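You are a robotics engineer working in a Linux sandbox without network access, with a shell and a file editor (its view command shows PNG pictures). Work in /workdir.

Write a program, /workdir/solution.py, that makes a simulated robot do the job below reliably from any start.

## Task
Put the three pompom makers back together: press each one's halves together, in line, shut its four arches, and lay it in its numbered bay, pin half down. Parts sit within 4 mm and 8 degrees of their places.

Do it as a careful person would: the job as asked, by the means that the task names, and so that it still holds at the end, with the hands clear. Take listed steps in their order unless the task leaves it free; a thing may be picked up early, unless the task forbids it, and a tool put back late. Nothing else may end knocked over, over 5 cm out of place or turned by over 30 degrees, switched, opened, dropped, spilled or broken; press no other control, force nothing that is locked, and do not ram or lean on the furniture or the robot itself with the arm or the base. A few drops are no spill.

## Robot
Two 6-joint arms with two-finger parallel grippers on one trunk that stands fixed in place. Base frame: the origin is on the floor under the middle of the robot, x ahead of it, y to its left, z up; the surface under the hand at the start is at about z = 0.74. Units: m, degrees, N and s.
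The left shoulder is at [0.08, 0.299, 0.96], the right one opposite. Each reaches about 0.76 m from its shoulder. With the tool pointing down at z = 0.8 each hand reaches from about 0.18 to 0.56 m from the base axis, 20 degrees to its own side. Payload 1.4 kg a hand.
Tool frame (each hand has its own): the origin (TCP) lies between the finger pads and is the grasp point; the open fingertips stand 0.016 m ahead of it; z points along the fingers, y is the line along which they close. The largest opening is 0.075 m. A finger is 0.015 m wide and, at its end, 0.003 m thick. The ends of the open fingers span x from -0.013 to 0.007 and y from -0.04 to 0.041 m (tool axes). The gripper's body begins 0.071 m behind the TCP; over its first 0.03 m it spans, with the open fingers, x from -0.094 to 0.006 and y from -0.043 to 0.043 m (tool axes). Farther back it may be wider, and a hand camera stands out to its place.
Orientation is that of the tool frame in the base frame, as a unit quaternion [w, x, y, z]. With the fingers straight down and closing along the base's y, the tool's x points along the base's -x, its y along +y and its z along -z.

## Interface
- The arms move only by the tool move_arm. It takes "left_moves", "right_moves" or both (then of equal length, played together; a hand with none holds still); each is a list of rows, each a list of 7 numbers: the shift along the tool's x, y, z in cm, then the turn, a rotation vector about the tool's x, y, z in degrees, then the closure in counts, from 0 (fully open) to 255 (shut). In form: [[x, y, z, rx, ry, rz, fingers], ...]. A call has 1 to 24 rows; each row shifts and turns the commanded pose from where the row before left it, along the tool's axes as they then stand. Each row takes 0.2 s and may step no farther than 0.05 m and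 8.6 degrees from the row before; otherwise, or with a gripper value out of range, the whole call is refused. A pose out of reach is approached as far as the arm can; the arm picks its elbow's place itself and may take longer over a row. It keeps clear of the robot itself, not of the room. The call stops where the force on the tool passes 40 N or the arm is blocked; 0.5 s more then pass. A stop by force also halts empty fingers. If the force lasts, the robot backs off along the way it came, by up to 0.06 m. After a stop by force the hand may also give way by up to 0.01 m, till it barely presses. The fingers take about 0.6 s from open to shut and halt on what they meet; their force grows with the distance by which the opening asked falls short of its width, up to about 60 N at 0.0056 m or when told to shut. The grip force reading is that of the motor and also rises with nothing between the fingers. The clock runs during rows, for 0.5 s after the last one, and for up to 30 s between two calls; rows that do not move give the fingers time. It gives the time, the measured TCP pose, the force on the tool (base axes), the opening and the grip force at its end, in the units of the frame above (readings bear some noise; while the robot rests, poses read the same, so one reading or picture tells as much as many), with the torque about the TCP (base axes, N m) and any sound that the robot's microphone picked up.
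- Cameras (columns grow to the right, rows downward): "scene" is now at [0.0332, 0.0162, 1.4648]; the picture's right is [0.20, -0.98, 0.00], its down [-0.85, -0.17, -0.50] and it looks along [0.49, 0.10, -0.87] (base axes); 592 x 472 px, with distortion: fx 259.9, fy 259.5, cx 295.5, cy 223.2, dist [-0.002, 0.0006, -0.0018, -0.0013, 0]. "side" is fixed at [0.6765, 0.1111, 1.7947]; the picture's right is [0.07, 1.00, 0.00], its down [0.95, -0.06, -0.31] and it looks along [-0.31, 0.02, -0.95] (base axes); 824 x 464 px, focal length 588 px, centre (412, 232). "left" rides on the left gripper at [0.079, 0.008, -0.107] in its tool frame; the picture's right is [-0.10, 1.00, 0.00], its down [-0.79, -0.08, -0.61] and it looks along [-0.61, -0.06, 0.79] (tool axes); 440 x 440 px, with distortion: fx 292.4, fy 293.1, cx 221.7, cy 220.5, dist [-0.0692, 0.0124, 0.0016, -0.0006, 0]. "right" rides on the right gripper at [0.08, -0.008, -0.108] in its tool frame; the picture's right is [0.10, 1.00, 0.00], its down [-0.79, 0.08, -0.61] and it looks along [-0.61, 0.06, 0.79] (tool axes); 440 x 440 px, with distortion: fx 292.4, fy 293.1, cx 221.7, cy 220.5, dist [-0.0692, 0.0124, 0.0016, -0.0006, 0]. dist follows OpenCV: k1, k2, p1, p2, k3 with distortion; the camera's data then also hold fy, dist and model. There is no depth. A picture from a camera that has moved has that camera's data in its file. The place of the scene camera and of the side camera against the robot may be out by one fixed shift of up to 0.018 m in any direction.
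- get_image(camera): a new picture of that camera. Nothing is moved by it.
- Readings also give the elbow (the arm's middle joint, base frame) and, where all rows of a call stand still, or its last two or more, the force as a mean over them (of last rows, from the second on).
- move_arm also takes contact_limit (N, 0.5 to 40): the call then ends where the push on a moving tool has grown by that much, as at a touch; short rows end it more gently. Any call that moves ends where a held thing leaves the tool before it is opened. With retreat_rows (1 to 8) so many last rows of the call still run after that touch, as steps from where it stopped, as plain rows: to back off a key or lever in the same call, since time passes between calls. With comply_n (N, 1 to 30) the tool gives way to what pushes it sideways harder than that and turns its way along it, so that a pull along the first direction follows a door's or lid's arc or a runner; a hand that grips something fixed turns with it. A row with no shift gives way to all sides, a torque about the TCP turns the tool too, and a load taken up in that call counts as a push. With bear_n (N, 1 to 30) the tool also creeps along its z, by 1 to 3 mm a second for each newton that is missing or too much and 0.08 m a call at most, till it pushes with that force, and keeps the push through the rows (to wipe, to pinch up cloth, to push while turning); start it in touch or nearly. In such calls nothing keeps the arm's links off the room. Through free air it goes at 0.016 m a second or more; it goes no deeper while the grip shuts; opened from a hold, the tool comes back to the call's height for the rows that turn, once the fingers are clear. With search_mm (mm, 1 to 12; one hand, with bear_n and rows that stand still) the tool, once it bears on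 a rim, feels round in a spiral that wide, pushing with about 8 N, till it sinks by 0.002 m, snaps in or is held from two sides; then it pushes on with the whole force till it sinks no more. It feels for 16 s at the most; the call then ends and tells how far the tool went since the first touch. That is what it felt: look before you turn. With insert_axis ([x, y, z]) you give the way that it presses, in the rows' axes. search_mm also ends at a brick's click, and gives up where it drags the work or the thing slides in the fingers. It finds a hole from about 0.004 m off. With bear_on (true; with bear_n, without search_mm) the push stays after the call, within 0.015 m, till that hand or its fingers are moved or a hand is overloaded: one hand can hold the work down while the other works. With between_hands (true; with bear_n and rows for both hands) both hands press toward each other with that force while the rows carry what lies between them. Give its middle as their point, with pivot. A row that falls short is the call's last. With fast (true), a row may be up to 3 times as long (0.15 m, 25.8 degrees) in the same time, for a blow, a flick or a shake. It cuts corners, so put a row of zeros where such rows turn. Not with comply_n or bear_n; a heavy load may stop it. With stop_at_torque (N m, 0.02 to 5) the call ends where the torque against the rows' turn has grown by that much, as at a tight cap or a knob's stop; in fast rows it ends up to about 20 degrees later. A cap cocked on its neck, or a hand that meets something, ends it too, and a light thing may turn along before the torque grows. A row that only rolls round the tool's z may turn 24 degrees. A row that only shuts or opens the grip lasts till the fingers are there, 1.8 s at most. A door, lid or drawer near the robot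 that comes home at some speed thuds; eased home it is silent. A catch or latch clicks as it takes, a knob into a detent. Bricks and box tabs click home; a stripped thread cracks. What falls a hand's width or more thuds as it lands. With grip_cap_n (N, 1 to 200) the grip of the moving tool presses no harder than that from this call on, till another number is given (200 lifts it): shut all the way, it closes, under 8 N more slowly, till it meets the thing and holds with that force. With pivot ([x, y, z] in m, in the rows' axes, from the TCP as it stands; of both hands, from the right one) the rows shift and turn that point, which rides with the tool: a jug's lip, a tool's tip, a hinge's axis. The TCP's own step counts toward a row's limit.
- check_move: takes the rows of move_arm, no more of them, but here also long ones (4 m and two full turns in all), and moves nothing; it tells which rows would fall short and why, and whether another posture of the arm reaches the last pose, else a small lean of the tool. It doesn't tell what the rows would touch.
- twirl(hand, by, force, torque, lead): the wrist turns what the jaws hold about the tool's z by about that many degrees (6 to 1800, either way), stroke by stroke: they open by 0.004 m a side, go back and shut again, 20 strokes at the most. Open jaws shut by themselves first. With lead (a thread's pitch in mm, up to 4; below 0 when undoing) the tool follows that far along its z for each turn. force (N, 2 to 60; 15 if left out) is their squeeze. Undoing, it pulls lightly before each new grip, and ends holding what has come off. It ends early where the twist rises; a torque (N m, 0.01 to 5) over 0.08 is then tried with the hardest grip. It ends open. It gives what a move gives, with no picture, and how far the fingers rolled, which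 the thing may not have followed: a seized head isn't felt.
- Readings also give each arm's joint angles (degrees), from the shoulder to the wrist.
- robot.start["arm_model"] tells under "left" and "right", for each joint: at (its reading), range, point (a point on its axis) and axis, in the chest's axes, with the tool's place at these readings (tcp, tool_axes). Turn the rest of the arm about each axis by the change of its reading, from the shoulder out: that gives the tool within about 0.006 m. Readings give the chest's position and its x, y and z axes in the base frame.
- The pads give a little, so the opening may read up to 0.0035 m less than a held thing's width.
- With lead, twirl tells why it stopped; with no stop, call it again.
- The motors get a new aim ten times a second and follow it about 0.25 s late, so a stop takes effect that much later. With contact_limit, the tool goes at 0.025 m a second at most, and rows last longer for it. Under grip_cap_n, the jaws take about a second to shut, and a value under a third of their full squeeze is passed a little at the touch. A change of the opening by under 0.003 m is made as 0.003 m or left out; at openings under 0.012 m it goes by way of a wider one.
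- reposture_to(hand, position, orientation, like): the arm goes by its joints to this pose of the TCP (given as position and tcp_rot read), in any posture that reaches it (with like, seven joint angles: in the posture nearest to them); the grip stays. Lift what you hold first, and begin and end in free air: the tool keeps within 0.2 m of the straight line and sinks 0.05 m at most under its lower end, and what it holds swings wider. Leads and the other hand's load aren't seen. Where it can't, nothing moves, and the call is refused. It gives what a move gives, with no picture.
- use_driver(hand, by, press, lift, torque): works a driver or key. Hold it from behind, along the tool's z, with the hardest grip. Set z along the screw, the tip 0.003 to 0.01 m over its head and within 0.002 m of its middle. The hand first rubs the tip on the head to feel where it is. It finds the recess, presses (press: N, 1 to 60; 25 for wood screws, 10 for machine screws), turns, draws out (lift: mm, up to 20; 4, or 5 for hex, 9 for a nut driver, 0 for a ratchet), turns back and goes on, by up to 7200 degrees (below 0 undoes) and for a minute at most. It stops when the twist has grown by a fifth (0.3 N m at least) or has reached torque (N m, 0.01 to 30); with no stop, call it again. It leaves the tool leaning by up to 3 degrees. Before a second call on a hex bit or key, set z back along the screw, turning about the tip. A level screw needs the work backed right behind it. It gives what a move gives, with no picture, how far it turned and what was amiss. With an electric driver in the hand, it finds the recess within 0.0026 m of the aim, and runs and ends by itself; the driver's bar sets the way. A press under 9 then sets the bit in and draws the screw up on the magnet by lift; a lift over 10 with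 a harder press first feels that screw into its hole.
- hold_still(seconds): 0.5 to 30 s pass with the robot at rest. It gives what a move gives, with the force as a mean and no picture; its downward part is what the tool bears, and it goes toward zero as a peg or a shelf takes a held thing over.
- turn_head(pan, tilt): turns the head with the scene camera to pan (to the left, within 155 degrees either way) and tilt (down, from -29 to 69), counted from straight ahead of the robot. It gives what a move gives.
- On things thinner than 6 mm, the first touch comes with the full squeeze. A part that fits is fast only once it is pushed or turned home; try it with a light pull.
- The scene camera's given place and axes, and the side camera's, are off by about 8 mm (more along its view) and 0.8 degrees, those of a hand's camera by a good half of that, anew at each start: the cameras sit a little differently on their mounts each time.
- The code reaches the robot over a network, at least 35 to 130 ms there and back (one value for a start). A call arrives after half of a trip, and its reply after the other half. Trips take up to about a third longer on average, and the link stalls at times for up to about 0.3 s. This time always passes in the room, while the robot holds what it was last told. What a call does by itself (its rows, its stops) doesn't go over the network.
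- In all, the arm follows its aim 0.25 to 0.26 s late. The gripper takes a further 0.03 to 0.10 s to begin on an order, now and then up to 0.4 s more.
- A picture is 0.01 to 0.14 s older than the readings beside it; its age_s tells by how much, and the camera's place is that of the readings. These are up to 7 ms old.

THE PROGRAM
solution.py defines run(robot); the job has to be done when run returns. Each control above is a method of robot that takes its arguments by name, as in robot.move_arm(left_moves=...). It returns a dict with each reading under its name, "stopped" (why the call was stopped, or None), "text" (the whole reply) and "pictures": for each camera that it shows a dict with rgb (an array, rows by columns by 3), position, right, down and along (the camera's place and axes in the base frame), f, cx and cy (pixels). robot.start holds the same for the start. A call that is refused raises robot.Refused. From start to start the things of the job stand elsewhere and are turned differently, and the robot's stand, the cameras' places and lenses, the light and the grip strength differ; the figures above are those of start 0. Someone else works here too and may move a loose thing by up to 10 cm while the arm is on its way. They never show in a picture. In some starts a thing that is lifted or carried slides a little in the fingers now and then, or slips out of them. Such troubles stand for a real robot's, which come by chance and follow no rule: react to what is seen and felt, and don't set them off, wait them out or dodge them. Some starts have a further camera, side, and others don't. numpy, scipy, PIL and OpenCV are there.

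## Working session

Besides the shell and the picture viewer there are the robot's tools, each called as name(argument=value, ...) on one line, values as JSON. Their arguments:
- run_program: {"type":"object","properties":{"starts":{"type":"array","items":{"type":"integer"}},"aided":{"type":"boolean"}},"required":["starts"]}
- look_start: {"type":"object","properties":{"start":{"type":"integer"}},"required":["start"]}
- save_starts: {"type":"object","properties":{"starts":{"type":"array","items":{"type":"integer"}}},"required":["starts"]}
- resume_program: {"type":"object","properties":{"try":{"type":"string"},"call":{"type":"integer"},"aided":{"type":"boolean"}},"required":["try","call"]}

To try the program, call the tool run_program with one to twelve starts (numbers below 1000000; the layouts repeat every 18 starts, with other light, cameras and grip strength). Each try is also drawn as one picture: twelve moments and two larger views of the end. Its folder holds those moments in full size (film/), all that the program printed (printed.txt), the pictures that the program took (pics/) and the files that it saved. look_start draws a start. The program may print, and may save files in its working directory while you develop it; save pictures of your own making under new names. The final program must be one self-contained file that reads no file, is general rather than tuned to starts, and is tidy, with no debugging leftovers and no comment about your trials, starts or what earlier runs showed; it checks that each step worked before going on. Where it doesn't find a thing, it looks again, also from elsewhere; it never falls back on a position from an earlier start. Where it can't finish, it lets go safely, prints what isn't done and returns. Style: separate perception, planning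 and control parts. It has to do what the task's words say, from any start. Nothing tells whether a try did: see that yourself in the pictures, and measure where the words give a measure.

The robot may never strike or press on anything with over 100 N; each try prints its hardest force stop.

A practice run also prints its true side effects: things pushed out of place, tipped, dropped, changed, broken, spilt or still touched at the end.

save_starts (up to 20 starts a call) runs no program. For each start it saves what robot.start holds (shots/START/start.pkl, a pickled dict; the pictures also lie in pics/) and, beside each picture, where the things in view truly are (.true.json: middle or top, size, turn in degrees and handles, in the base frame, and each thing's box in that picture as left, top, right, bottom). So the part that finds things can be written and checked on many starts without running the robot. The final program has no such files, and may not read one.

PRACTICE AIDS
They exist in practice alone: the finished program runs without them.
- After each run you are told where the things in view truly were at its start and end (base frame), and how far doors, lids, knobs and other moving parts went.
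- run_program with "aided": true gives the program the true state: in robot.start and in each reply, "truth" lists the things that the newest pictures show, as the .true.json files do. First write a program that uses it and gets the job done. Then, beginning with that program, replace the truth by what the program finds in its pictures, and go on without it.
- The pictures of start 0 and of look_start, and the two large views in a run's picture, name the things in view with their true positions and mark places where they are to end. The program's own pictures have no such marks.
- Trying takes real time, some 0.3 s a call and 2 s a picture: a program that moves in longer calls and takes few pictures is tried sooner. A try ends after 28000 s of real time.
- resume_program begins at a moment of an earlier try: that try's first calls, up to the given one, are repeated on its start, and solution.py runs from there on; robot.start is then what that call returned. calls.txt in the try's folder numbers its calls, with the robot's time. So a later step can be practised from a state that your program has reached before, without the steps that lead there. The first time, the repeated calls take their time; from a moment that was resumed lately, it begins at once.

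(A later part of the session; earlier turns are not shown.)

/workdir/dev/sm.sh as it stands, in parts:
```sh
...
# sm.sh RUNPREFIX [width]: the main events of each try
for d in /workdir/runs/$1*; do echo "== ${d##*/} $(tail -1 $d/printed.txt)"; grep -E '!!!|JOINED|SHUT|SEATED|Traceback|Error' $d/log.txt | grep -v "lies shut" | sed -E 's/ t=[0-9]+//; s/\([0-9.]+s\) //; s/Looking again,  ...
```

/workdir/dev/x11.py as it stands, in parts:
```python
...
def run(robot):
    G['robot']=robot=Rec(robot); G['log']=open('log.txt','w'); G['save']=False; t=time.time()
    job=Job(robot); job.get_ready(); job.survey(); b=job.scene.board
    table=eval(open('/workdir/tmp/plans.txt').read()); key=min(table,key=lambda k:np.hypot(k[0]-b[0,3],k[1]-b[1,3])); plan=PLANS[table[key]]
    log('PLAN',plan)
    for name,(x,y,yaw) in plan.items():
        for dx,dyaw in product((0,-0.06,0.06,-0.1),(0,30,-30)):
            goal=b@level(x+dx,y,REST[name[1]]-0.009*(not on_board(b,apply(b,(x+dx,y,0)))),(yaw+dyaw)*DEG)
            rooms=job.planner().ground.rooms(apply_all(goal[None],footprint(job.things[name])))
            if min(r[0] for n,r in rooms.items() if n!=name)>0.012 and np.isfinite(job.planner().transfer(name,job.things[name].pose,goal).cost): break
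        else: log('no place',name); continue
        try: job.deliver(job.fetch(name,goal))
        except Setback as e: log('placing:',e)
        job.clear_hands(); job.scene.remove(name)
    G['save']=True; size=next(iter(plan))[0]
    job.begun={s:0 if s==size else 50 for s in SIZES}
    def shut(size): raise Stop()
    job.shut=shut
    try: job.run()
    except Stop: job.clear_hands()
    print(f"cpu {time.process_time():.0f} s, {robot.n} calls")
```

run_program(starts=[108,167,136,132,139,174], aided=true)

```text
start 108: the program ran to its end; ended at 139 s after 72 calls; force stops 0; side effects: none; picture: runs/040_start108/film.png
truly, at the start (base frame, m): pin half middle [0.386, 0.203, 0.762], turned 8.0 degrees; pin half middle [0.441, 0.498, 0.762], turned -133.0 degrees; pin half middle [0.45, 0.344, 0.762], turned -1.0 degrees; socket half middle [0.346, -0.232, 0.757], turned 98.0 degrees; socket half middle [0.332, 0.008, 0.757], turned -83.0 degrees; socket half middle [0.477, -0.17, 0.757], turned -42.0 degrees; teal second upper arch middle [0.322, 0.073, 0.754], turned to 170.0 degrees (shut 0.0, open 180.0); teal first upper arch middle [0.341, -0.057, 0.754], turned to 168.0 degrees (shut 0.0, open 180.0); work board middle [0.436, 0.07, 0.744], turned -90.0 degrees; white first upper arch middle [0.339, -0.177, 0.754], turned to 166.0 degrees (shut 0.0, open 180.0); blue second upper arch middle [0.419, -0.121, 0.754], turned to 169.0 degrees (shut 0.0, open 180.0); white second lower arch middle [0.331, 0.195, 0.76], turned to 168.0 degrees (shut 0.0, open 180.0); teal first lower arch middle [0.398, 0.449, 0.76], turned to 170.0 degrees (shut 0.0, open 180.0); blue second lower arch middle [0.374, 0.342, 0.761], turned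 to 170.0 degrees (shut 0.0, open 180.0); maker holder middle [0.53, 0.067, 0.759], turned -90.0 degrees; white first lower arch middle [0.44, 0.212, 0.76], turned to 172.0 degrees (shut 0.0, open 180.0)
truly, at the end (base frame, m): pin half middle [0.437, 0.592, 0.753], turned 60.0 degrees; pin half middle [0.441, 0.498, 0.762], turned -133.0 degrees; pin half middle [0.45, 0.344, 0.762], turned -1.0 degrees; socket half middle [0.484, -0.468, 0.748], turned 98.0 degrees; socket half middle [0.332, 0.008, 0.757], turned -83.0 degrees; socket half middle [0.477, -0.17, 0.757], turned -42.0 degrees; teal first lower arch middle [0.398, 0.449, 0.76], turned to 170.0 degrees (shut 0.0, open 180.0); blue second lower arch middle [0.374, 0.342, 0.761], turned to 170.0 degrees (shut 0.0, open 180.0); white second lower arch middle [0.41, 0.544, 0.751], turned to 168.0 degrees (shut 0.0, open 180.0); white first upper arch middle [0.476, -0.414, 0.745], turned to 168.8 degrees (shut 0.0, open 180.0); teal second lower arch middle [0.485, 0.547, 0.76], turned to 169.0 degrees (shut 0.0, open 180.0); pompom kit box middle [0.344, -0.709, 0.758], turned 3.0 degrees; white second upper arch middle [0.492, -0.523, 0.745], turned to 169.6 degrees (shut 0.0, open 180.0); white first lower arch middle [0.463, 0.641, 0.751], turned to 172.0 degrees (shut 0.0, open 180.0); blue first lower arch middle [0.526, 0.344, 0.761], turned to 168.0 degrees (shut 0.0, open 180.0); blue second upper arch middle [0.419, -0.121, 0.754], turned to 169.0 degrees (shut 0.0, open 180.0)
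truly, parts that move: teal second upper arch turns from 0 (shut) to 180 (open) degrees: 170 at the start, 170 to 170 on the way, 170 at the end; teal first upper arch turns from 0 (shut) to 180 (open) degrees: 168 at the start, 168 to 168 on the way, 168 at the end; white first upper arch turns from 0 (shut) to 180 (open) degrees: 166 at the start, 166 to 168.8 on the way, 168.8 at the end; blue second upper arch turns from 0 (shut) to 180 (open) degrees: 169 at the start, 169 to 169 on the way, 169 at the end; white second lower arch turns from 0 (shut) to 180 (open) degrees: 168 at the start, 168 to 168 on the way, 168 at the end; teal first lower arch turns from 0 (shut) to 180 (open) degrees: 170 at the start, 170 to 170 on the way, 170 at the end; blue second lower arch turns from 0 (shut) to 180 (open) degrees: 170 at the start, 170 to 170 on the way, 170 at the end; white first lower arch turns from 0 (shut) to 180 (open) degrees: 172 at the start, 172 to 172 on the way, 172 at the end
#72 Looking again, because Can't get local object 'run.<locals>.shut'.
#72 Looking again, because Can't get local object 'run.<locals>.shut'.
#72 Looking again, because Can't get local object 'run.<locals>.shut'.
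#72 Looking again, because Can't get local object 'run.<locals>.shut'.
#72 Looking again, because Can't get local object 'run.<locals>.shut'.
#72 Looking again, because Can't get local object 'run.<locals>.shut'.
#72 Looking again, because Can't get local object 'run.<locals>.shut'.
#72 Looking again, because Can't get local object 'run.<locals>.shut'.
#72 The 38 mm maker is NOT done.
#72 The 48 mm maker is NOT done.
#72 The 58 mm maker is NOT done.
cpu 24 s, 72 calls

start 167: the program ran to its end; ended at 130 s after 72 calls; force stops 0; side effects: none; picture: runs/040_start167/film.png
truly, at the start (base frame, m): pin half middle [0.283, 0.133, 0.762], turned 125.0 degrees; pin half middle [0.38, 0.453, 0.762], turned 154.0 degrees; pin half middle [0.416, 0.329, 0.762], turned -16.0 degrees; socket half middle [0.444, -0.372, 0.757], turned 157.0 degrees; socket half middle [0.405, -0.15, 0.757], turned -10.0 degrees; socket half middle [0.34, -0.259, 0.757], turned 177.0 degrees; white first lower arch middle [0.25, 0.177, 0.76], turned to 172.0 degrees (shut 0.0, open 180.0); blue second lower arch middle [0.342, 0.347, 0.761], turned to 170.0 degrees (shut 0.0, open 180.0); white first upper arch middle [0.394, -0.35, 0.754], turned to 166.0 degrees (shut 0.0, open 180.0); white second lower arch middle [0.315, 0.088, 0.76], turned to 168.0 degrees (shut 0.0, open 180.0); blue first upper arch middle [0.264, -0.258, 0.754], turned to 170.0 degrees (shut 0.0, open 180.0); blue first lower arch middle [0.489, 0.31, 0.761], turned to 168.0 degrees (shut 0.0, open 180.0); blue second upper arch middle [0.416, -0.261, 0.754], turned to 169.0 degrees (shut 0.0, open 180.0); white second upper arch middle [0.495, -0.392, 0.754], turned to 171.0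 degrees (shut 0.0, open 180.0); teal second lower arch middle [0.439, 0.426, 0.76], turned to 169.0 degrees (shut 0.0, open 180.0); teal first lower arch middle [0.32, 0.48, 0.76], turned to 170.0 degrees (shut 0.0, open 180.0)
truly, at the end (base frame, m): pin half middle [0.371, 0.506, 0.754], turned 151.0 degrees; pin half middle [0.38, 0.453, 0.762], turned 154.0 degrees; pin half middle [0.416, 0.329, 0.762], turned -16.0 degrees; socket half middle [0.458, -0.49, 0.748], turned -172.0 degrees; socket half middle [0.405, -0.15, 0.757], turned -10.0 degrees; socket half middle [0.34, -0.259, 0.757], turned 177.0 degrees; teal first lower arch middle [0.32, 0.48, 0.76], turned to 170.0 degrees (shut 0.0, open 180.0); white first lower arch middle [0.322, 0.531, 0.75], turned to 172.0 degrees (shut 0.0, open 180.0); blue second lower arch middle [0.342, 0.347, 0.761], turned to 170.0 degrees (shut 0.0, open 180.0); white second lower arch middle [0.418, 0.478, 0.755], turned to 166.4 degrees (shut 0.0, open 180.0); white first upper arch middle [0.403, -0.497, 0.745], turned to 166.0 degrees (shut 0.0, open 180.0); teal second lower arch middle [0.439, 0.426, 0.76], turned to 169.0 degrees (shut 0.0, open 180.0); blue first upper arch middle [0.264, -0.258, 0.754], turned to 170.0 degrees (shut 0.0, open 180.0); blue second upper arch middle [0.416, -0.261, 0.754], turned to 169.0 degrees (shut 0.0, open 180.0); blue first lower arch middle [0.489, 0.31, 0.761], turned to 168.0 degrees (shut 0.0, open 180.0); white second upper arch middle [0.512, -0.48, 0.745], turned to 172.0 degrees (shut 0.0, open 180.0)
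truly, parts that move: white first lower arch turns from 0 (shut) to 180 (open) degrees: 172 at the start, 172 to 172 on the way, 172 at the end; blue second lower arch turns from 0 (shut) to 180 (open) degrees: 170 at the start, 170 to 170 on the way, 170 at the end; white first upper arch turns from 0 (shut) to 180 (open) degrees: 166 at the start, 166 to 166 on the way, 166 at the end; white second lower arch turns from 0 (shut) to 180 (open) degrees: 168 at the start, 166.4 to 168.2 on the way, 166.4 at the end; blue first upper arch turns from 0 (shut) to 180 (open) degrees: 170 at the start, 170 to 170 on the way, 170 at the end; blue first lower arch turns from 0 (shut) to 180 (open) degrees: 168 at the start, 168 to 168 on the way, 168 at the end; blue second upper arch turns from 0 (shut) to 180 (open) degrees: 169 at the start, 169 to 169 on the way, 169 at the end; white second upper arch turns from 0 (shut) to 180 (open) degrees: 171 at the start, 171 to 172 on the way, 172 at the end
#72 Looking again, because Can't get local object 'run.<locals>.shut'.
#72 Looking again, because Can't get local object 'run.<locals>.shut'.
#72 Looking again, because Can't get local object 'run.<locals>.shut'.
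#72 Looking again, because Can't get local object 'run.<locals>.shut'.
#72 Looking again, because Can't get local object 'run.<locals>.shut'.
#72 Looking again, because Can't get local object 'run.<locals>.shut'.
#72 Looking again, because Can't get local object 'run.<locals>.shut'.
#72 Looking again, because Can't get local object 'run.<locals>.shut'.
#72 The 38 mm maker is NOT done.
#72 The 48 mm maker is NOT done.
#72 The 58 mm maker is NOT done.
cpu 25 s, 72 calls

start 136: the program ran to its end; ended at 126 s after 68 calls; force stops 0; side effects: none; picture: runs/040_start136/film.png
truly, at the start (base frame, m): pin half middle [0.429, 0.128, 0.762], turned -1.0 degrees; pin half middle [0.43, 0.361, 0.762], turned 11.0 degrees; pin half middle [0.489, 0.221, 0.762], turned 136.0 degrees; socket half middle [0.354, -0.38, 0.757], turned 165.0 degrees; socket half middle [0.324, -0.039, 0.757], turned 57.0 degrees; socket half middle [0.421, -0.288, 0.757], turned 4.0 degrees; white first upper arch middle [0.301, -0.365, 0.754], turned to 166.0 degrees (shut 0.0, open 180.0); white second upper arch middle [0.408, -0.393, 0.754], turned to 171.0 degrees (shut 0.0, open 180.0); blue second upper arch middle [0.346, -0.296, 0.754], turned to 169.0 degrees (shut 0.0, open 180.0); teal second lower arch middle [0.366, 0.347, 0.76], turned to 169.0 degrees (shut 0.0, open 180.0); blue first upper arch middle [0.496, -0.28, 0.754], turned to 170.0 degrees (shut 0.0, open 180.0); teal first lower arch middle [0.494, 0.376, 0.76], turned to 170.0 degrees (shut 0.0, open 180.0); teal second upper arch middle [0.29, -0.095, 0.754], turned to 170.0 degrees (shut 0.0, open 180.0); blue first lower arch middle [0.433, 0.272, 0.761], turned to 168.0 degrees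 (shut 0.0, open 180.0); pompom kit box middle [0.344, -0.809, 0.758], turned 3.0 degrees
truly, at the end (base frame, m): pin half middle [0.31, 0.532, 0.753], turned -79.0 degrees; pin half middle [0.43, 0.361, 0.762], turned 11.0 degrees; pin half middle [0.489, 0.221, 0.762], turned 136.0 degrees; socket half middle [0.344, -0.57, 0.748], turned -120.0 degrees; socket half middle [0.324, -0.039, 0.757], turned 57.0 degrees; socket half middle [0.421, -0.288, 0.757], turned 4.0 degrees; white first lower arch middle [0.322, 0.478, 0.751], turned to 172.0 degrees (shut 0.0, open 180.0); white second lower arch middle [0.299, 0.586, 0.751], turned to 168.0 degrees (shut 0.0, open 180.0); white second upper arch middle [0.37, -0.521, 0.745], turned to 171.0 degrees (shut 0.0, open 180.0); teal second lower arch middle [0.366, 0.347, 0.76], turned to 169.0 degrees (shut 0.0, open 180.0); white first upper arch middle [0.316, -0.617, 0.745], turned to 166.0 degrees (shut 0.0, open 180.0); blue second upper arch middle [0.346, -0.296, 0.754], turned to 169.0 degrees (shut 0.0, open 180.0); teal first lower arch middle [0.494, 0.376, 0.76], turned to 170.0 degrees (shut 0.0, open 180.0); blue first lower arch middle [0.433, 0.272, 0.761], turned to 168.0 degrees (shut 0.0, open 180.0); blue first upper arch middle [0.496, -0.28, 0.754], turned to 170.0 degrees (shut 0.0, open 180.0); pompom kit box middle [0.344, -0.809, 0.758], turned 3.0 degrees
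truly, parts that move: white first upper arch turns from 0 (shut) to 180 (open) degrees: 166 at the start, 166 to 166 on the way, 166 at the end; white second upper arch turns from 0 (shut) to 180 (open) degrees: 171 at the start, 171 to 171 on the way, 171 at the end; blue second upper arch turns from 0 (shut) to 180 (open) degrees: 169 at the start, 169 to 169 on the way, 169 at the end; teal second lower arch turns from 0 (shut) to 180 (open) degrees: 169 at the start, 169 to 169 on the way, 169 at the end; blue first upper arch turns from 0 (shut) to 180 (open) degrees: 170 at the start, 170 to 170 on the way, 170 at the end; teal first lower arch turns from 0 (shut) to 180 (open) degrees: 170 at the start, 170 to 170 on the way, 170 at the end; teal second upper arch turns from 0 (shut) to 180 (open) degrees: 170 at the start, 170 to 170 on the way, 170 at the end; blue first lower arch turns from 0 (shut) to 180 (open) degrees: 168 at the start, 168 to 168 on the way, 168 at the end
#68 Looking again, because Can't get local object 'run.<locals>.shut'.
#68 Looking again, because Can't get local object 'run.<locals>.shut'.
#68 Looking again, because Can't get local object 'run.<locals>.shut'.
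#68 Looking again, because Can't get local object 'run.<locals>.shut'.
#68 Looking again, because Can't get local object 'run.<locals>.shut'.
#68 Looking again, because Can't get local object 'run.<locals>.shut'.
#68 Looking again, because Can't get local object 'run.<locals>.shut'.
#68 Looking again, because Can't get local object 'run.<locals>.shut'.
#68 The 38 mm maker is NOT done.
#68 The 48 mm maker is NOT done.
#68 The 58 mm maker is NOT done.
cpu 24 s, 68 calls

start 132: the program ran to its end; ended at 129 s after 71 calls; force stops 0; side effects: none; picture: runs/040_start132/film.png
truly, at the start (base frame, m): pin half middle [0.388, 0.07, 0.762], turned -18.0 degrees; pin half middle [0.361, 0.354, 0.762], turned -88.0 degrees; pin half middle [0.502, 0.24, 0.762], turned 97.0 degrees; socket half middle [0.348, -0.473, 0.757], turned -79.0 degrees; socket half middle [0.475, -0.245, 0.757], turned -14.0 degrees; socket half middle [0.505, -0.338, 0.757], turned -6.0 degrees; white second lower arch middle [0.336, 0.087, 0.76], turned to 168.0 degrees (shut 0.0, open 180.0); white second upper arch middle [0.336, -0.419, 0.754], turned to 171.0 degrees (shut 0.0, open 180.0); white first upper arch middle [0.358, -0.527, 0.754], turned to 166.0 degrees (shut 0.0, open 180.0); white first lower arch middle [0.441, 0.055, 0.76], turned to 172.0 degrees (shut 0.0, open 180.0); teal first lower arch middle [0.365, 0.289, 0.76], turned to 170.0 degrees (shut 0.0, open 180.0); blue second lower arch middle [0.514, 0.165, 0.761], turned to 170.0 degrees (shut 0.0, open 180.0); blue second upper arch middle [0.429, -0.332, 0.754], turned to 169.0 degrees (shut 0.0, open 180.0); work board middle [0.436, -0.08, 0.744], turned -90.0 degrees; blue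 first lower arch middle [0.491, 0.315, 0.761], turned to 168.0 degrees (shut 0.0, open 180.0); teal second upper arch middle [0.411, -0.231, 0.754], turned to 170.0 degrees (shut 0.0, open 180.0)
truly, at the end (base frame, m): pin half middle [0.61, 0.288, 0.762], turned 80.0 degrees; pin half middle [0.361, 0.354, 0.762], turned -88.0 degrees; pin half middle [0.502, 0.24, 0.762], turned 97.0 degrees; socket half middle [0.275, -0.448, 0.757], turned -84.0 degrees; socket half middle [0.475, -0.245, 0.757], turned -14.0 degrees; socket half middle [0.505, -0.338, 0.757], turned -6.0 degrees; white first upper arch middle [0.279, -0.502, 0.754], turned to 166.0 degrees (shut 0.0, open 180.0); white second upper arch middle [0.268, -0.393, 0.754], turned to 171.1 degrees (shut 0.0, open 180.0); teal second lower arch middle [0.357, 0.419, 0.76], turned to 169.0 degrees (shut 0.0, open 180.0); teal first lower arch middle [0.365, 0.289, 0.76], turned to 170.0 degrees (shut 0.0, open 180.0); blue second upper arch middle [0.43, -0.332, 0.754], turned to 169.0 degrees (shut 0.0, open 180.0); teal second upper arch middle [0.411, -0.231, 0.754], turned to 170.0 degrees (shut 0.0, open 180.0); blue first lower arch middle [0.491, 0.315, 0.761], turned to 168.0 degrees (shut 0.0, open 180.0); teal first upper arch middle [0.539, -0.259, 0.754], turned to 168.0 degrees (shut 0.0, open 180.0); blue first upper arch middle [0.581, -0.343, 0.754], turned to 170.0 degrees (shut 0.0, open 180.0)
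truly, parts that move: white second lower arch turns from 0 (shut) to 180 (open) degrees: 168 at the start, 168 to 168 on the way, 168 at the end; white second upper arch turns from 0 (shut) to 180 (open) degrees: 171 at the start, 171 to 171.1 on the way, 171.1 at the end; white first upper arch turns from 0 (shut) to 180 (open) degrees: 166 at the start, 166 to 166 on the way, 166 at the end; white first lower arch turns from 0 (shut) to 180 (open) degrees: 172 at the start, 172 to 172 on the way, 172 at the end; teal first lower arch turns from 0 (shut) to 180 (open) degrees: 170 at the start, 170 to 170 on the way, 170 at the end; blue second lower arch turns from 0 (shut) to 180 (open) degrees: 170 at the start, 170 to 170 on the way, 170 at the end; blue second upper arch turns from 0 (shut) to 180 (open) degrees: 169 at the start, 169 to 169 on the way, 169 at the end; blue first lower arch turns from 0 (shut) to 180 (open) degrees: 168 at the start, 168 to 168 on the way, 168 at the end
#71 Looking again, because Can't get local object 'run.<locals>.shut'.
#71 Looking again, because Can't get local object 'run.<locals>.shut'.
#71 Looking again, because Can't get local object 'run.<locals>.shut'.
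#71 Looking again, because Can't get local object 'run.<locals>.shut'.
#71 Looking again, because Can't get local object 'run.<locals>.shut'.
#71 Looking again, because Can't get local object 'run.<locals>.shut'.
#71 Looking again, because Can't get local object 'run.<locals>.shut'.
#71 Looking again, because Can't get local object 'run.<locals>.shut'.
#71 The 38 mm maker is NOT done.
#71 The 48 mm maker is NOT done.
#71 The 58 mm maker is NOT done.
cpu 25 s, 71 calls

start 139: the program ran to its end; ended at 136 s after 72 calls; force stops 0; side effects: none; picture: runs/040_start139/film.png
truly, at the start (base frame, m): pin half middle [0.395, 0.044, 0.762], turned 73.0 degrees; pin half middle [0.462, 0.344, 0.762], turned -24.0 degrees; pin half middle [0.535, 0.219, 0.762], turned -171.0 degrees; socket half middle [0.402, -0.489, 0.757], turned -144.0 degrees; socket half middle [0.438, -0.133, 0.757], turned -73.0 degrees; socket half middle [0.516, -0.415, 0.757], turned -57.0 degrees; white first lower arch middle [0.409, 0.097, 0.76], turned to 172.0 degrees (shut 0.0, open 180.0); white first upper arch middle [0.357, -0.521, 0.754], turned to 166.0 degrees (shut 0.0, open 180.0); white second lower arch middle [0.379, -0.009, 0.76], turned to 168.0 degrees (shut 0.0, open 180.0); blue first lower arch middle [0.46, 0.206, 0.761], turned to 168.0 degrees (shut 0.0, open 180.0); white second upper arch middle [0.446, -0.456, 0.754], turned to 171.0 degrees (shut 0.0, open 180.0); blue second upper arch middle [0.472, -0.353, 0.754], turned to 169.0 degrees (shut 0.0, open 180.0); teal second upper arch middle [0.417, -0.071, 0.754], turned to 170.0 degrees (shut 0.0, open 180.0); teal second lower arch middle [0.401, 0.369, 0.76], turned to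 169.0 degrees (shut 0.0, open 180.0); teal first lower arch middle [0.523, 0.32, 0.76], turned to 170.0 degrees (shut 0.0, open 180.0); work board middle [0.486, -0.08, 0.744], turned -90.0 degrees
truly, at the end (base frame, m): pin half middle [0.395, 0.044, 0.762], turned 74.0 degrees; pin half middle [0.513, 0.471, 0.753], turned 31.0 degrees; pin half middle [0.535, 0.219, 0.762], turned -171.0 degrees; socket half middle [0.402, -0.489, 0.757], turned -144.0 degrees; socket half middle [0.598, -0.597, 0.748], turned 150.0 degrees; socket half middle [0.516, -0.415, 0.757], turned -57.0 degrees; white first upper arch middle [0.357, -0.521, 0.754], turned to 166.0 degrees (shut 0.0, open 180.0); white second upper arch middle [0.446, -0.456, 0.754], turned to 171.0 degrees (shut 0.0, open 180.0); teal second lower arch middle [0.458, 0.437, 0.751], turned to 169.0 degrees (shut 0.0, open 180.0); blue second upper arch middle [0.472, -0.353, 0.754], turned to 169.0 degrees (shut 0.0, open 180.0); blue first upper arch middle [0.56, -0.477, 0.754], turned to 170.0 degrees (shut 0.0, open 180.0); teal first upper arch middle [0.541, -0.564, 0.745], turned to 166.4 degrees (shut 0.0, open 180.0); blue first lower arch middle [0.46, 0.206, 0.761], turned to 168.0 degrees (shut 0.0, open 180.0); teal first lower arch middle [0.568, 0.506, 0.751], turned to 170.0 degrees (shut 0.0, open 180.0); white first lower arch middle [0.409, 0.097, 0.76], turned to 172.0 degrees (shut 0.0, open 180.0)
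truly, parts that move: white first lower arch turns from 0 (shut) to 180 (open) degrees: 172 at the start, 172 to 172 on the way, 172 at the end; white first upper arch turns from 0 (shut) to 180 (open) degrees: 166 at the start, 166 to 166 on the way, 166 at the end; white second lower arch turns from 0 (shut) to 180 (open) degrees: 168 at the start, 168 to 168 on the way, 168 at the end; blue first lower arch turns from 0 (shut) to 180 (open) degrees: 168 at the start, 168 to 168 on the way, 168 at the end; white second upper arch turns from 0 (shut) to 180 (open) degrees: 171 at the start, 171 to 171 on the way, 171 at the end; blue second upper arch turns from 0 (shut) to 180 (open) degrees: 169 at the start, 169 to 169 on the way, 169 at the end; teal second upper arch turns from 0 (shut) to 180 (open) degrees: 170 at the start, 170 to 170.7 on the way, 170.7 at the end; teal second lower arch turns from 0 (shut) to 180 (open) degrees: 169 at the start, 169 to 169 on the way, 169 at the end
#72 Looking again, because Can't get local object 'run.<locals>.shut'.
#72 Looking again, because Can't get local object 'run.<locals>.shut'.
#72 Looking again, because Can't get local object 'run.<locals>.shut'.
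#72 Looking again, because Can't get local object 'run.<locals>.shut'.
#72 Looking again, because Can't get local object 'run.<locals>.shut'.
#72 Looking again, because Can't get local object 'run.<locals>.shut'.
#72 Looking again, because Can't get local object 'run.<locals>.shut'.
#72 Looking again, because Can't get local object 'run.<locals>.shut'.
#72 The 38 mm maker is NOT done.
#72 The 48 mm maker is NOT done.
#72 The 58 mm maker is NOT done.
cpu 25 s, 72 calls

start 174: the program ran to its end; ended at 129 s after 72 calls; force stops 0; side effects: none; picture: runs/040_start174/film.png
truly, at the start (base frame, m): pin half middle [0.465, 0.092, 0.762], turned -120.0 degrees; pin half middle [0.559, 0.473, 0.76], turned 35.0 degrees; pin half middle [0.481, 0.273, 0.762], turned -120.0 degrees; socket half middle [0.486, -0.415, 0.757], turned 22.0 degrees; socket half middle [0.464, -0.343, 0.757], turned -179.0 degrees; socket half middle [0.611, -0.244, 0.757], turned 19.0 degrees; white second upper arch middle [0.436, -0.437, 0.754], turned to 171.0 degrees (shut 0.0, open 180.0); teal first upper arch middle [0.399, -0.345, 0.754], turned to 168.0 degrees (shut 0.0, open 180.0); teal second lower arch middle [0.506, 0.434, 0.765], turned to 169.0 degrees (shut 0.0, open 180.0); blue second lower arch middle [0.516, 0.34, 0.761], turned to 170.0 degrees (shut 0.0, open 180.0); blue first lower arch middle [0.444, 0.207, 0.761], turned to 168.0 degrees (shut 0.0, open 180.0); white first upper arch middle [0.538, -0.395, 0.754], turned to 166.0 degrees (shut 0.0, open 180.0); teal second upper arch middle [0.529, -0.339, 0.754], turned to 170.0 degrees (shut 0.0, open 180.0); teal first lower arch middle [0.611, 0.511, 0.751], turned to 170.0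 degrees (shut 0.0, open 180.0); blue second upper arch middle [0.54, -0.27, 0.754], turned to 169.0 degrees (shut 0.0, open 180.0); pompom kit box middle [0.444, -0.759, 0.758], turned 3.0 degrees
truly, at the end (base frame, m): pin half middle [0.487, 0.533, 0.753], turned -150.0 degrees; pin half middle [0.559, 0.473, 0.76], turned 35.0 degrees; pin half middle [0.481, 0.273, 0.762], turned -120.0 degrees; socket half middle [0.583, -0.459, 0.748], turned 9.0 degrees; socket half middle [0.464, -0.343, 0.757], turned -179.0 degrees; socket half middle [0.611, -0.244, 0.757], turned 19.0 degrees; teal first upper arch middle [0.399, -0.345, 0.754], turned to 168.0 degrees (shut 0.0, open 180.0); white first lower arch middle [0.44, 0.504, 0.751], turned to 172.0 degrees (shut 0.0, open 180.0); teal second lower arch middle [0.506, 0.434, 0.765], turned to 169.0 degrees (shut 0.0, open 180.0); white second upper arch middle [0.529, -0.468, 0.745], turned to 170.1 degrees (shut 0.0, open 180.0); blue second lower arch middle [0.516, 0.34, 0.761], turned to 170.0 degrees (shut 0.0, open 180.0); white second lower arch middle [0.534, 0.561, 0.751], turned to 168.0 degrees (shut 0.0, open 180.0); teal second upper arch middle [0.529, -0.339, 0.754], turned to 170.0 degrees (shut 0.0, open 180.0); blue first lower arch middle [0.444, 0.207, 0.761], turned to 168.0 degrees (shut 0.0, open 180.0); blue second upper arch middle [0.54, -0.27, 0.754], turned to 169.0 degrees (shut 0.0, open 180.0); pompom kit box middle [0.444, -0.759, 0.758], turned 3.0 degrees
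truly, parts that move: white second upper arch turns from 0 (shut) to 180 (open) degrees: 171 at the start, 170.1 to 171 on the way, 170.1 at the end; teal first upper arch turns from 0 (shut) to 180 (open) degrees: 168 at the start, 168 to 168 on the way, 168 at the end; teal second lower arch turns from 0 (shut) to 180 (open) degrees: 169 at the start, 169 to 169 on the way, 169 at the end; blue second lower arch turns from 0 (shut) to 180 (open) degrees: 170 at the start, 170 to 170 on the way, 170 at the end; blue first lower arch turns from 0 (shut) to 180 (open) degrees: 168 at the start, 168 to 168 on the way, 168 at the end; white first upper arch turns from 0 (shut) to 180 (open) degrees: 166 at the start, 166 to 166 on the way, 166 at the end; teal second upper arch turns from 0 (shut) to 180 (open) degrees: 170 at the start, 170 to 170 on the way, 170 at the end; teal first lower arch turns from 0 (shut) to 180 (open) degrees: 170 at the start, 170 to 170 on the way, 170 at the end
#72 Looking again, because Can't get local object 'run.<locals>.shut'.
#72 Looking again, because Can't get local object 'run.<locals>.shut'.
#72 Looking again, because Can't get local object 'run.<locals>.shut'.
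#72 Looking again, because Can't get local object 'run.<locals>.shut'.
#72 Looking again, because Can't get local object 'run.<locals>.shut'.
#72 Looking again, because Can't get local object 'run.<locals>.shut'.
#72 Looking again, because Can't get local object 'run.<locals>.shut'.
#72 Looking again, because Can't get local object 'run.<locals>.shut'.
#72 The 38 mm maker is NOT done.
#72 The 48 mm maker is NOT done.
#72 The 58 mm maker is NOT done.
cpu 29 s, 72 calls
```

```bash
cd /workdir; sed -i 's/    def shut(size): raise Stop()/    def shut(self,size): raise Stop()/; s/    job.shut=shut/    Job.shut=shut/' dev/x11.py; for d in runs/040*; do echo $d; grep -E "locate|placing" $d/log.txt | sed -n '3p;6p;/placing/p' | sed -E 's/ t=[0-9]+//; s/\([0-9.]+s\) //' | cut -c1-230; done
```

```text
runs/040_start108
#45  locate l p38 0.91[0.6 -0.3 0.9 | -0.2 -0.4 0.3] -> (431.1,596.9,9.7 yaw 60.1 tilt 0.7) [172. 168.] -- err [-6.19  4.89  2.75] 0 tt0
#69  locate r s38 0.81[-0.8 -0.3 -4.4 | 0.5 -1.4 -1.5] -> (482.4,-472.6,-8.2 yaw 98.6 tilt 2.2) [168. 171.] -- err [-1.62 -4.63  0.83] 1 tt0
runs/040_start132
#44  locate l p38 0.89[1.5 -0.7 0.6 | 0.8 1.0 -0.5] -> (619.0,288.9,16.3 yaw -100.4 tilt 0.5) [168. 172.] lm1 chi 1.1/0.0 err [9.   1.27 0.29] -0 tt0
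#68  locate r s38 0.84[0.1 0.4 -0.6 | 0.7 -1.3 -0.0] -> (282.5,-447.7,-0.7 yaw 95.0 tilt 0.9) [171. 166.] lm1 chi 0.8/0.0 err [ 7.47  0.01 -0.67] -1 tt0
runs/040_start136
#44  locate l p38 0.93[1.6 1.7 0.0 | -0.1 -0.5 0.2] ; 0.76[-5.2 -0.8 -1.0 | -0.7 0.1 -10.6] -> (313.4,527.0,7.9 yaw -79.6 tilt 0.4) [169. 167.] -- err [ 3.73 -4.69  0.85] -1 tt0
#66  locate r s38 0.13[-7.6 11.2 15.5 | 2.0 4.9 7.3] ; 0.76[0.5 -0.7 1.6 | -0.4 -1.8 -1.2] -> (334.7,-576.3,-5.7 yaw -121.1 tilt 2.7) [168. 169.] -- err [-9.31 -6.61  3.34] -1 tt0
runs/040_start139
#42  locate l p48 0.91[0.3 -0.7 1.0 | -0.6 0.5 0.1] -> (518.8,469.7,8.0 yaw -149.8 tilt 0.7) [169. 170.] -- err [ 5.76 -1.66  0.99] -1 tt0
#69  locate r s48 0.78[1.7 0.1 0.2 | -0.8 0.7 0.2] -> (603.2,-602.3,-1.2 yaw -29.8 tilt 1.3) [170. 165.] -- err [ 5.53 -5.33  7.77] 0 tt0
runs/040_start167
#47  locate l p38 0.25[3.9 -25.4 -11.2 | -7.5 -8.6 5.3] ; 0.92[1.2 0.1 2.1 | -3.8 -0.5 1.0] -> (352.1,513.3,14.0 yaw 151.1 tilt 3.7) [172. 166.] -- err [-18.55   7.27   6.01] 0 tt4
#70  locate r s38 0.79[-3.1 0.8 3.7 | -1.2 -1.0 -1.2] -> (447.6,-486.9,-6.5 yaw -171.0 tilt 1.5) [166. 170.] -- err [-10.1    3.11   2.45] 1 tt0
runs/040_start174
#49  locate l p38 0.88[1.0 -0.7 1.1 | 1.4 0.2 0.0] -> (479.9,535.5,11.1 yaw 30.2 tilt 1.3) [168. 172.] -- err [-7.14  2.52  4.15] 0 tt0
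#70  locate r s38 0.72[-0.7 1.2 1.7 | -0.0 0.0 -1.1] ; 0.56[-8.7 1.0 8.0 | 1.3 1.2 0.2] ; 0.72[-0.8 1.2 1.7 | -0.1 0.0 -1.1] -> (580.3,-463.8,-6.5 yaw 8.8 tilt 0.7) [166. 170.] -- err [-3.02 -4.76  2.5 ] -0 tt0
```

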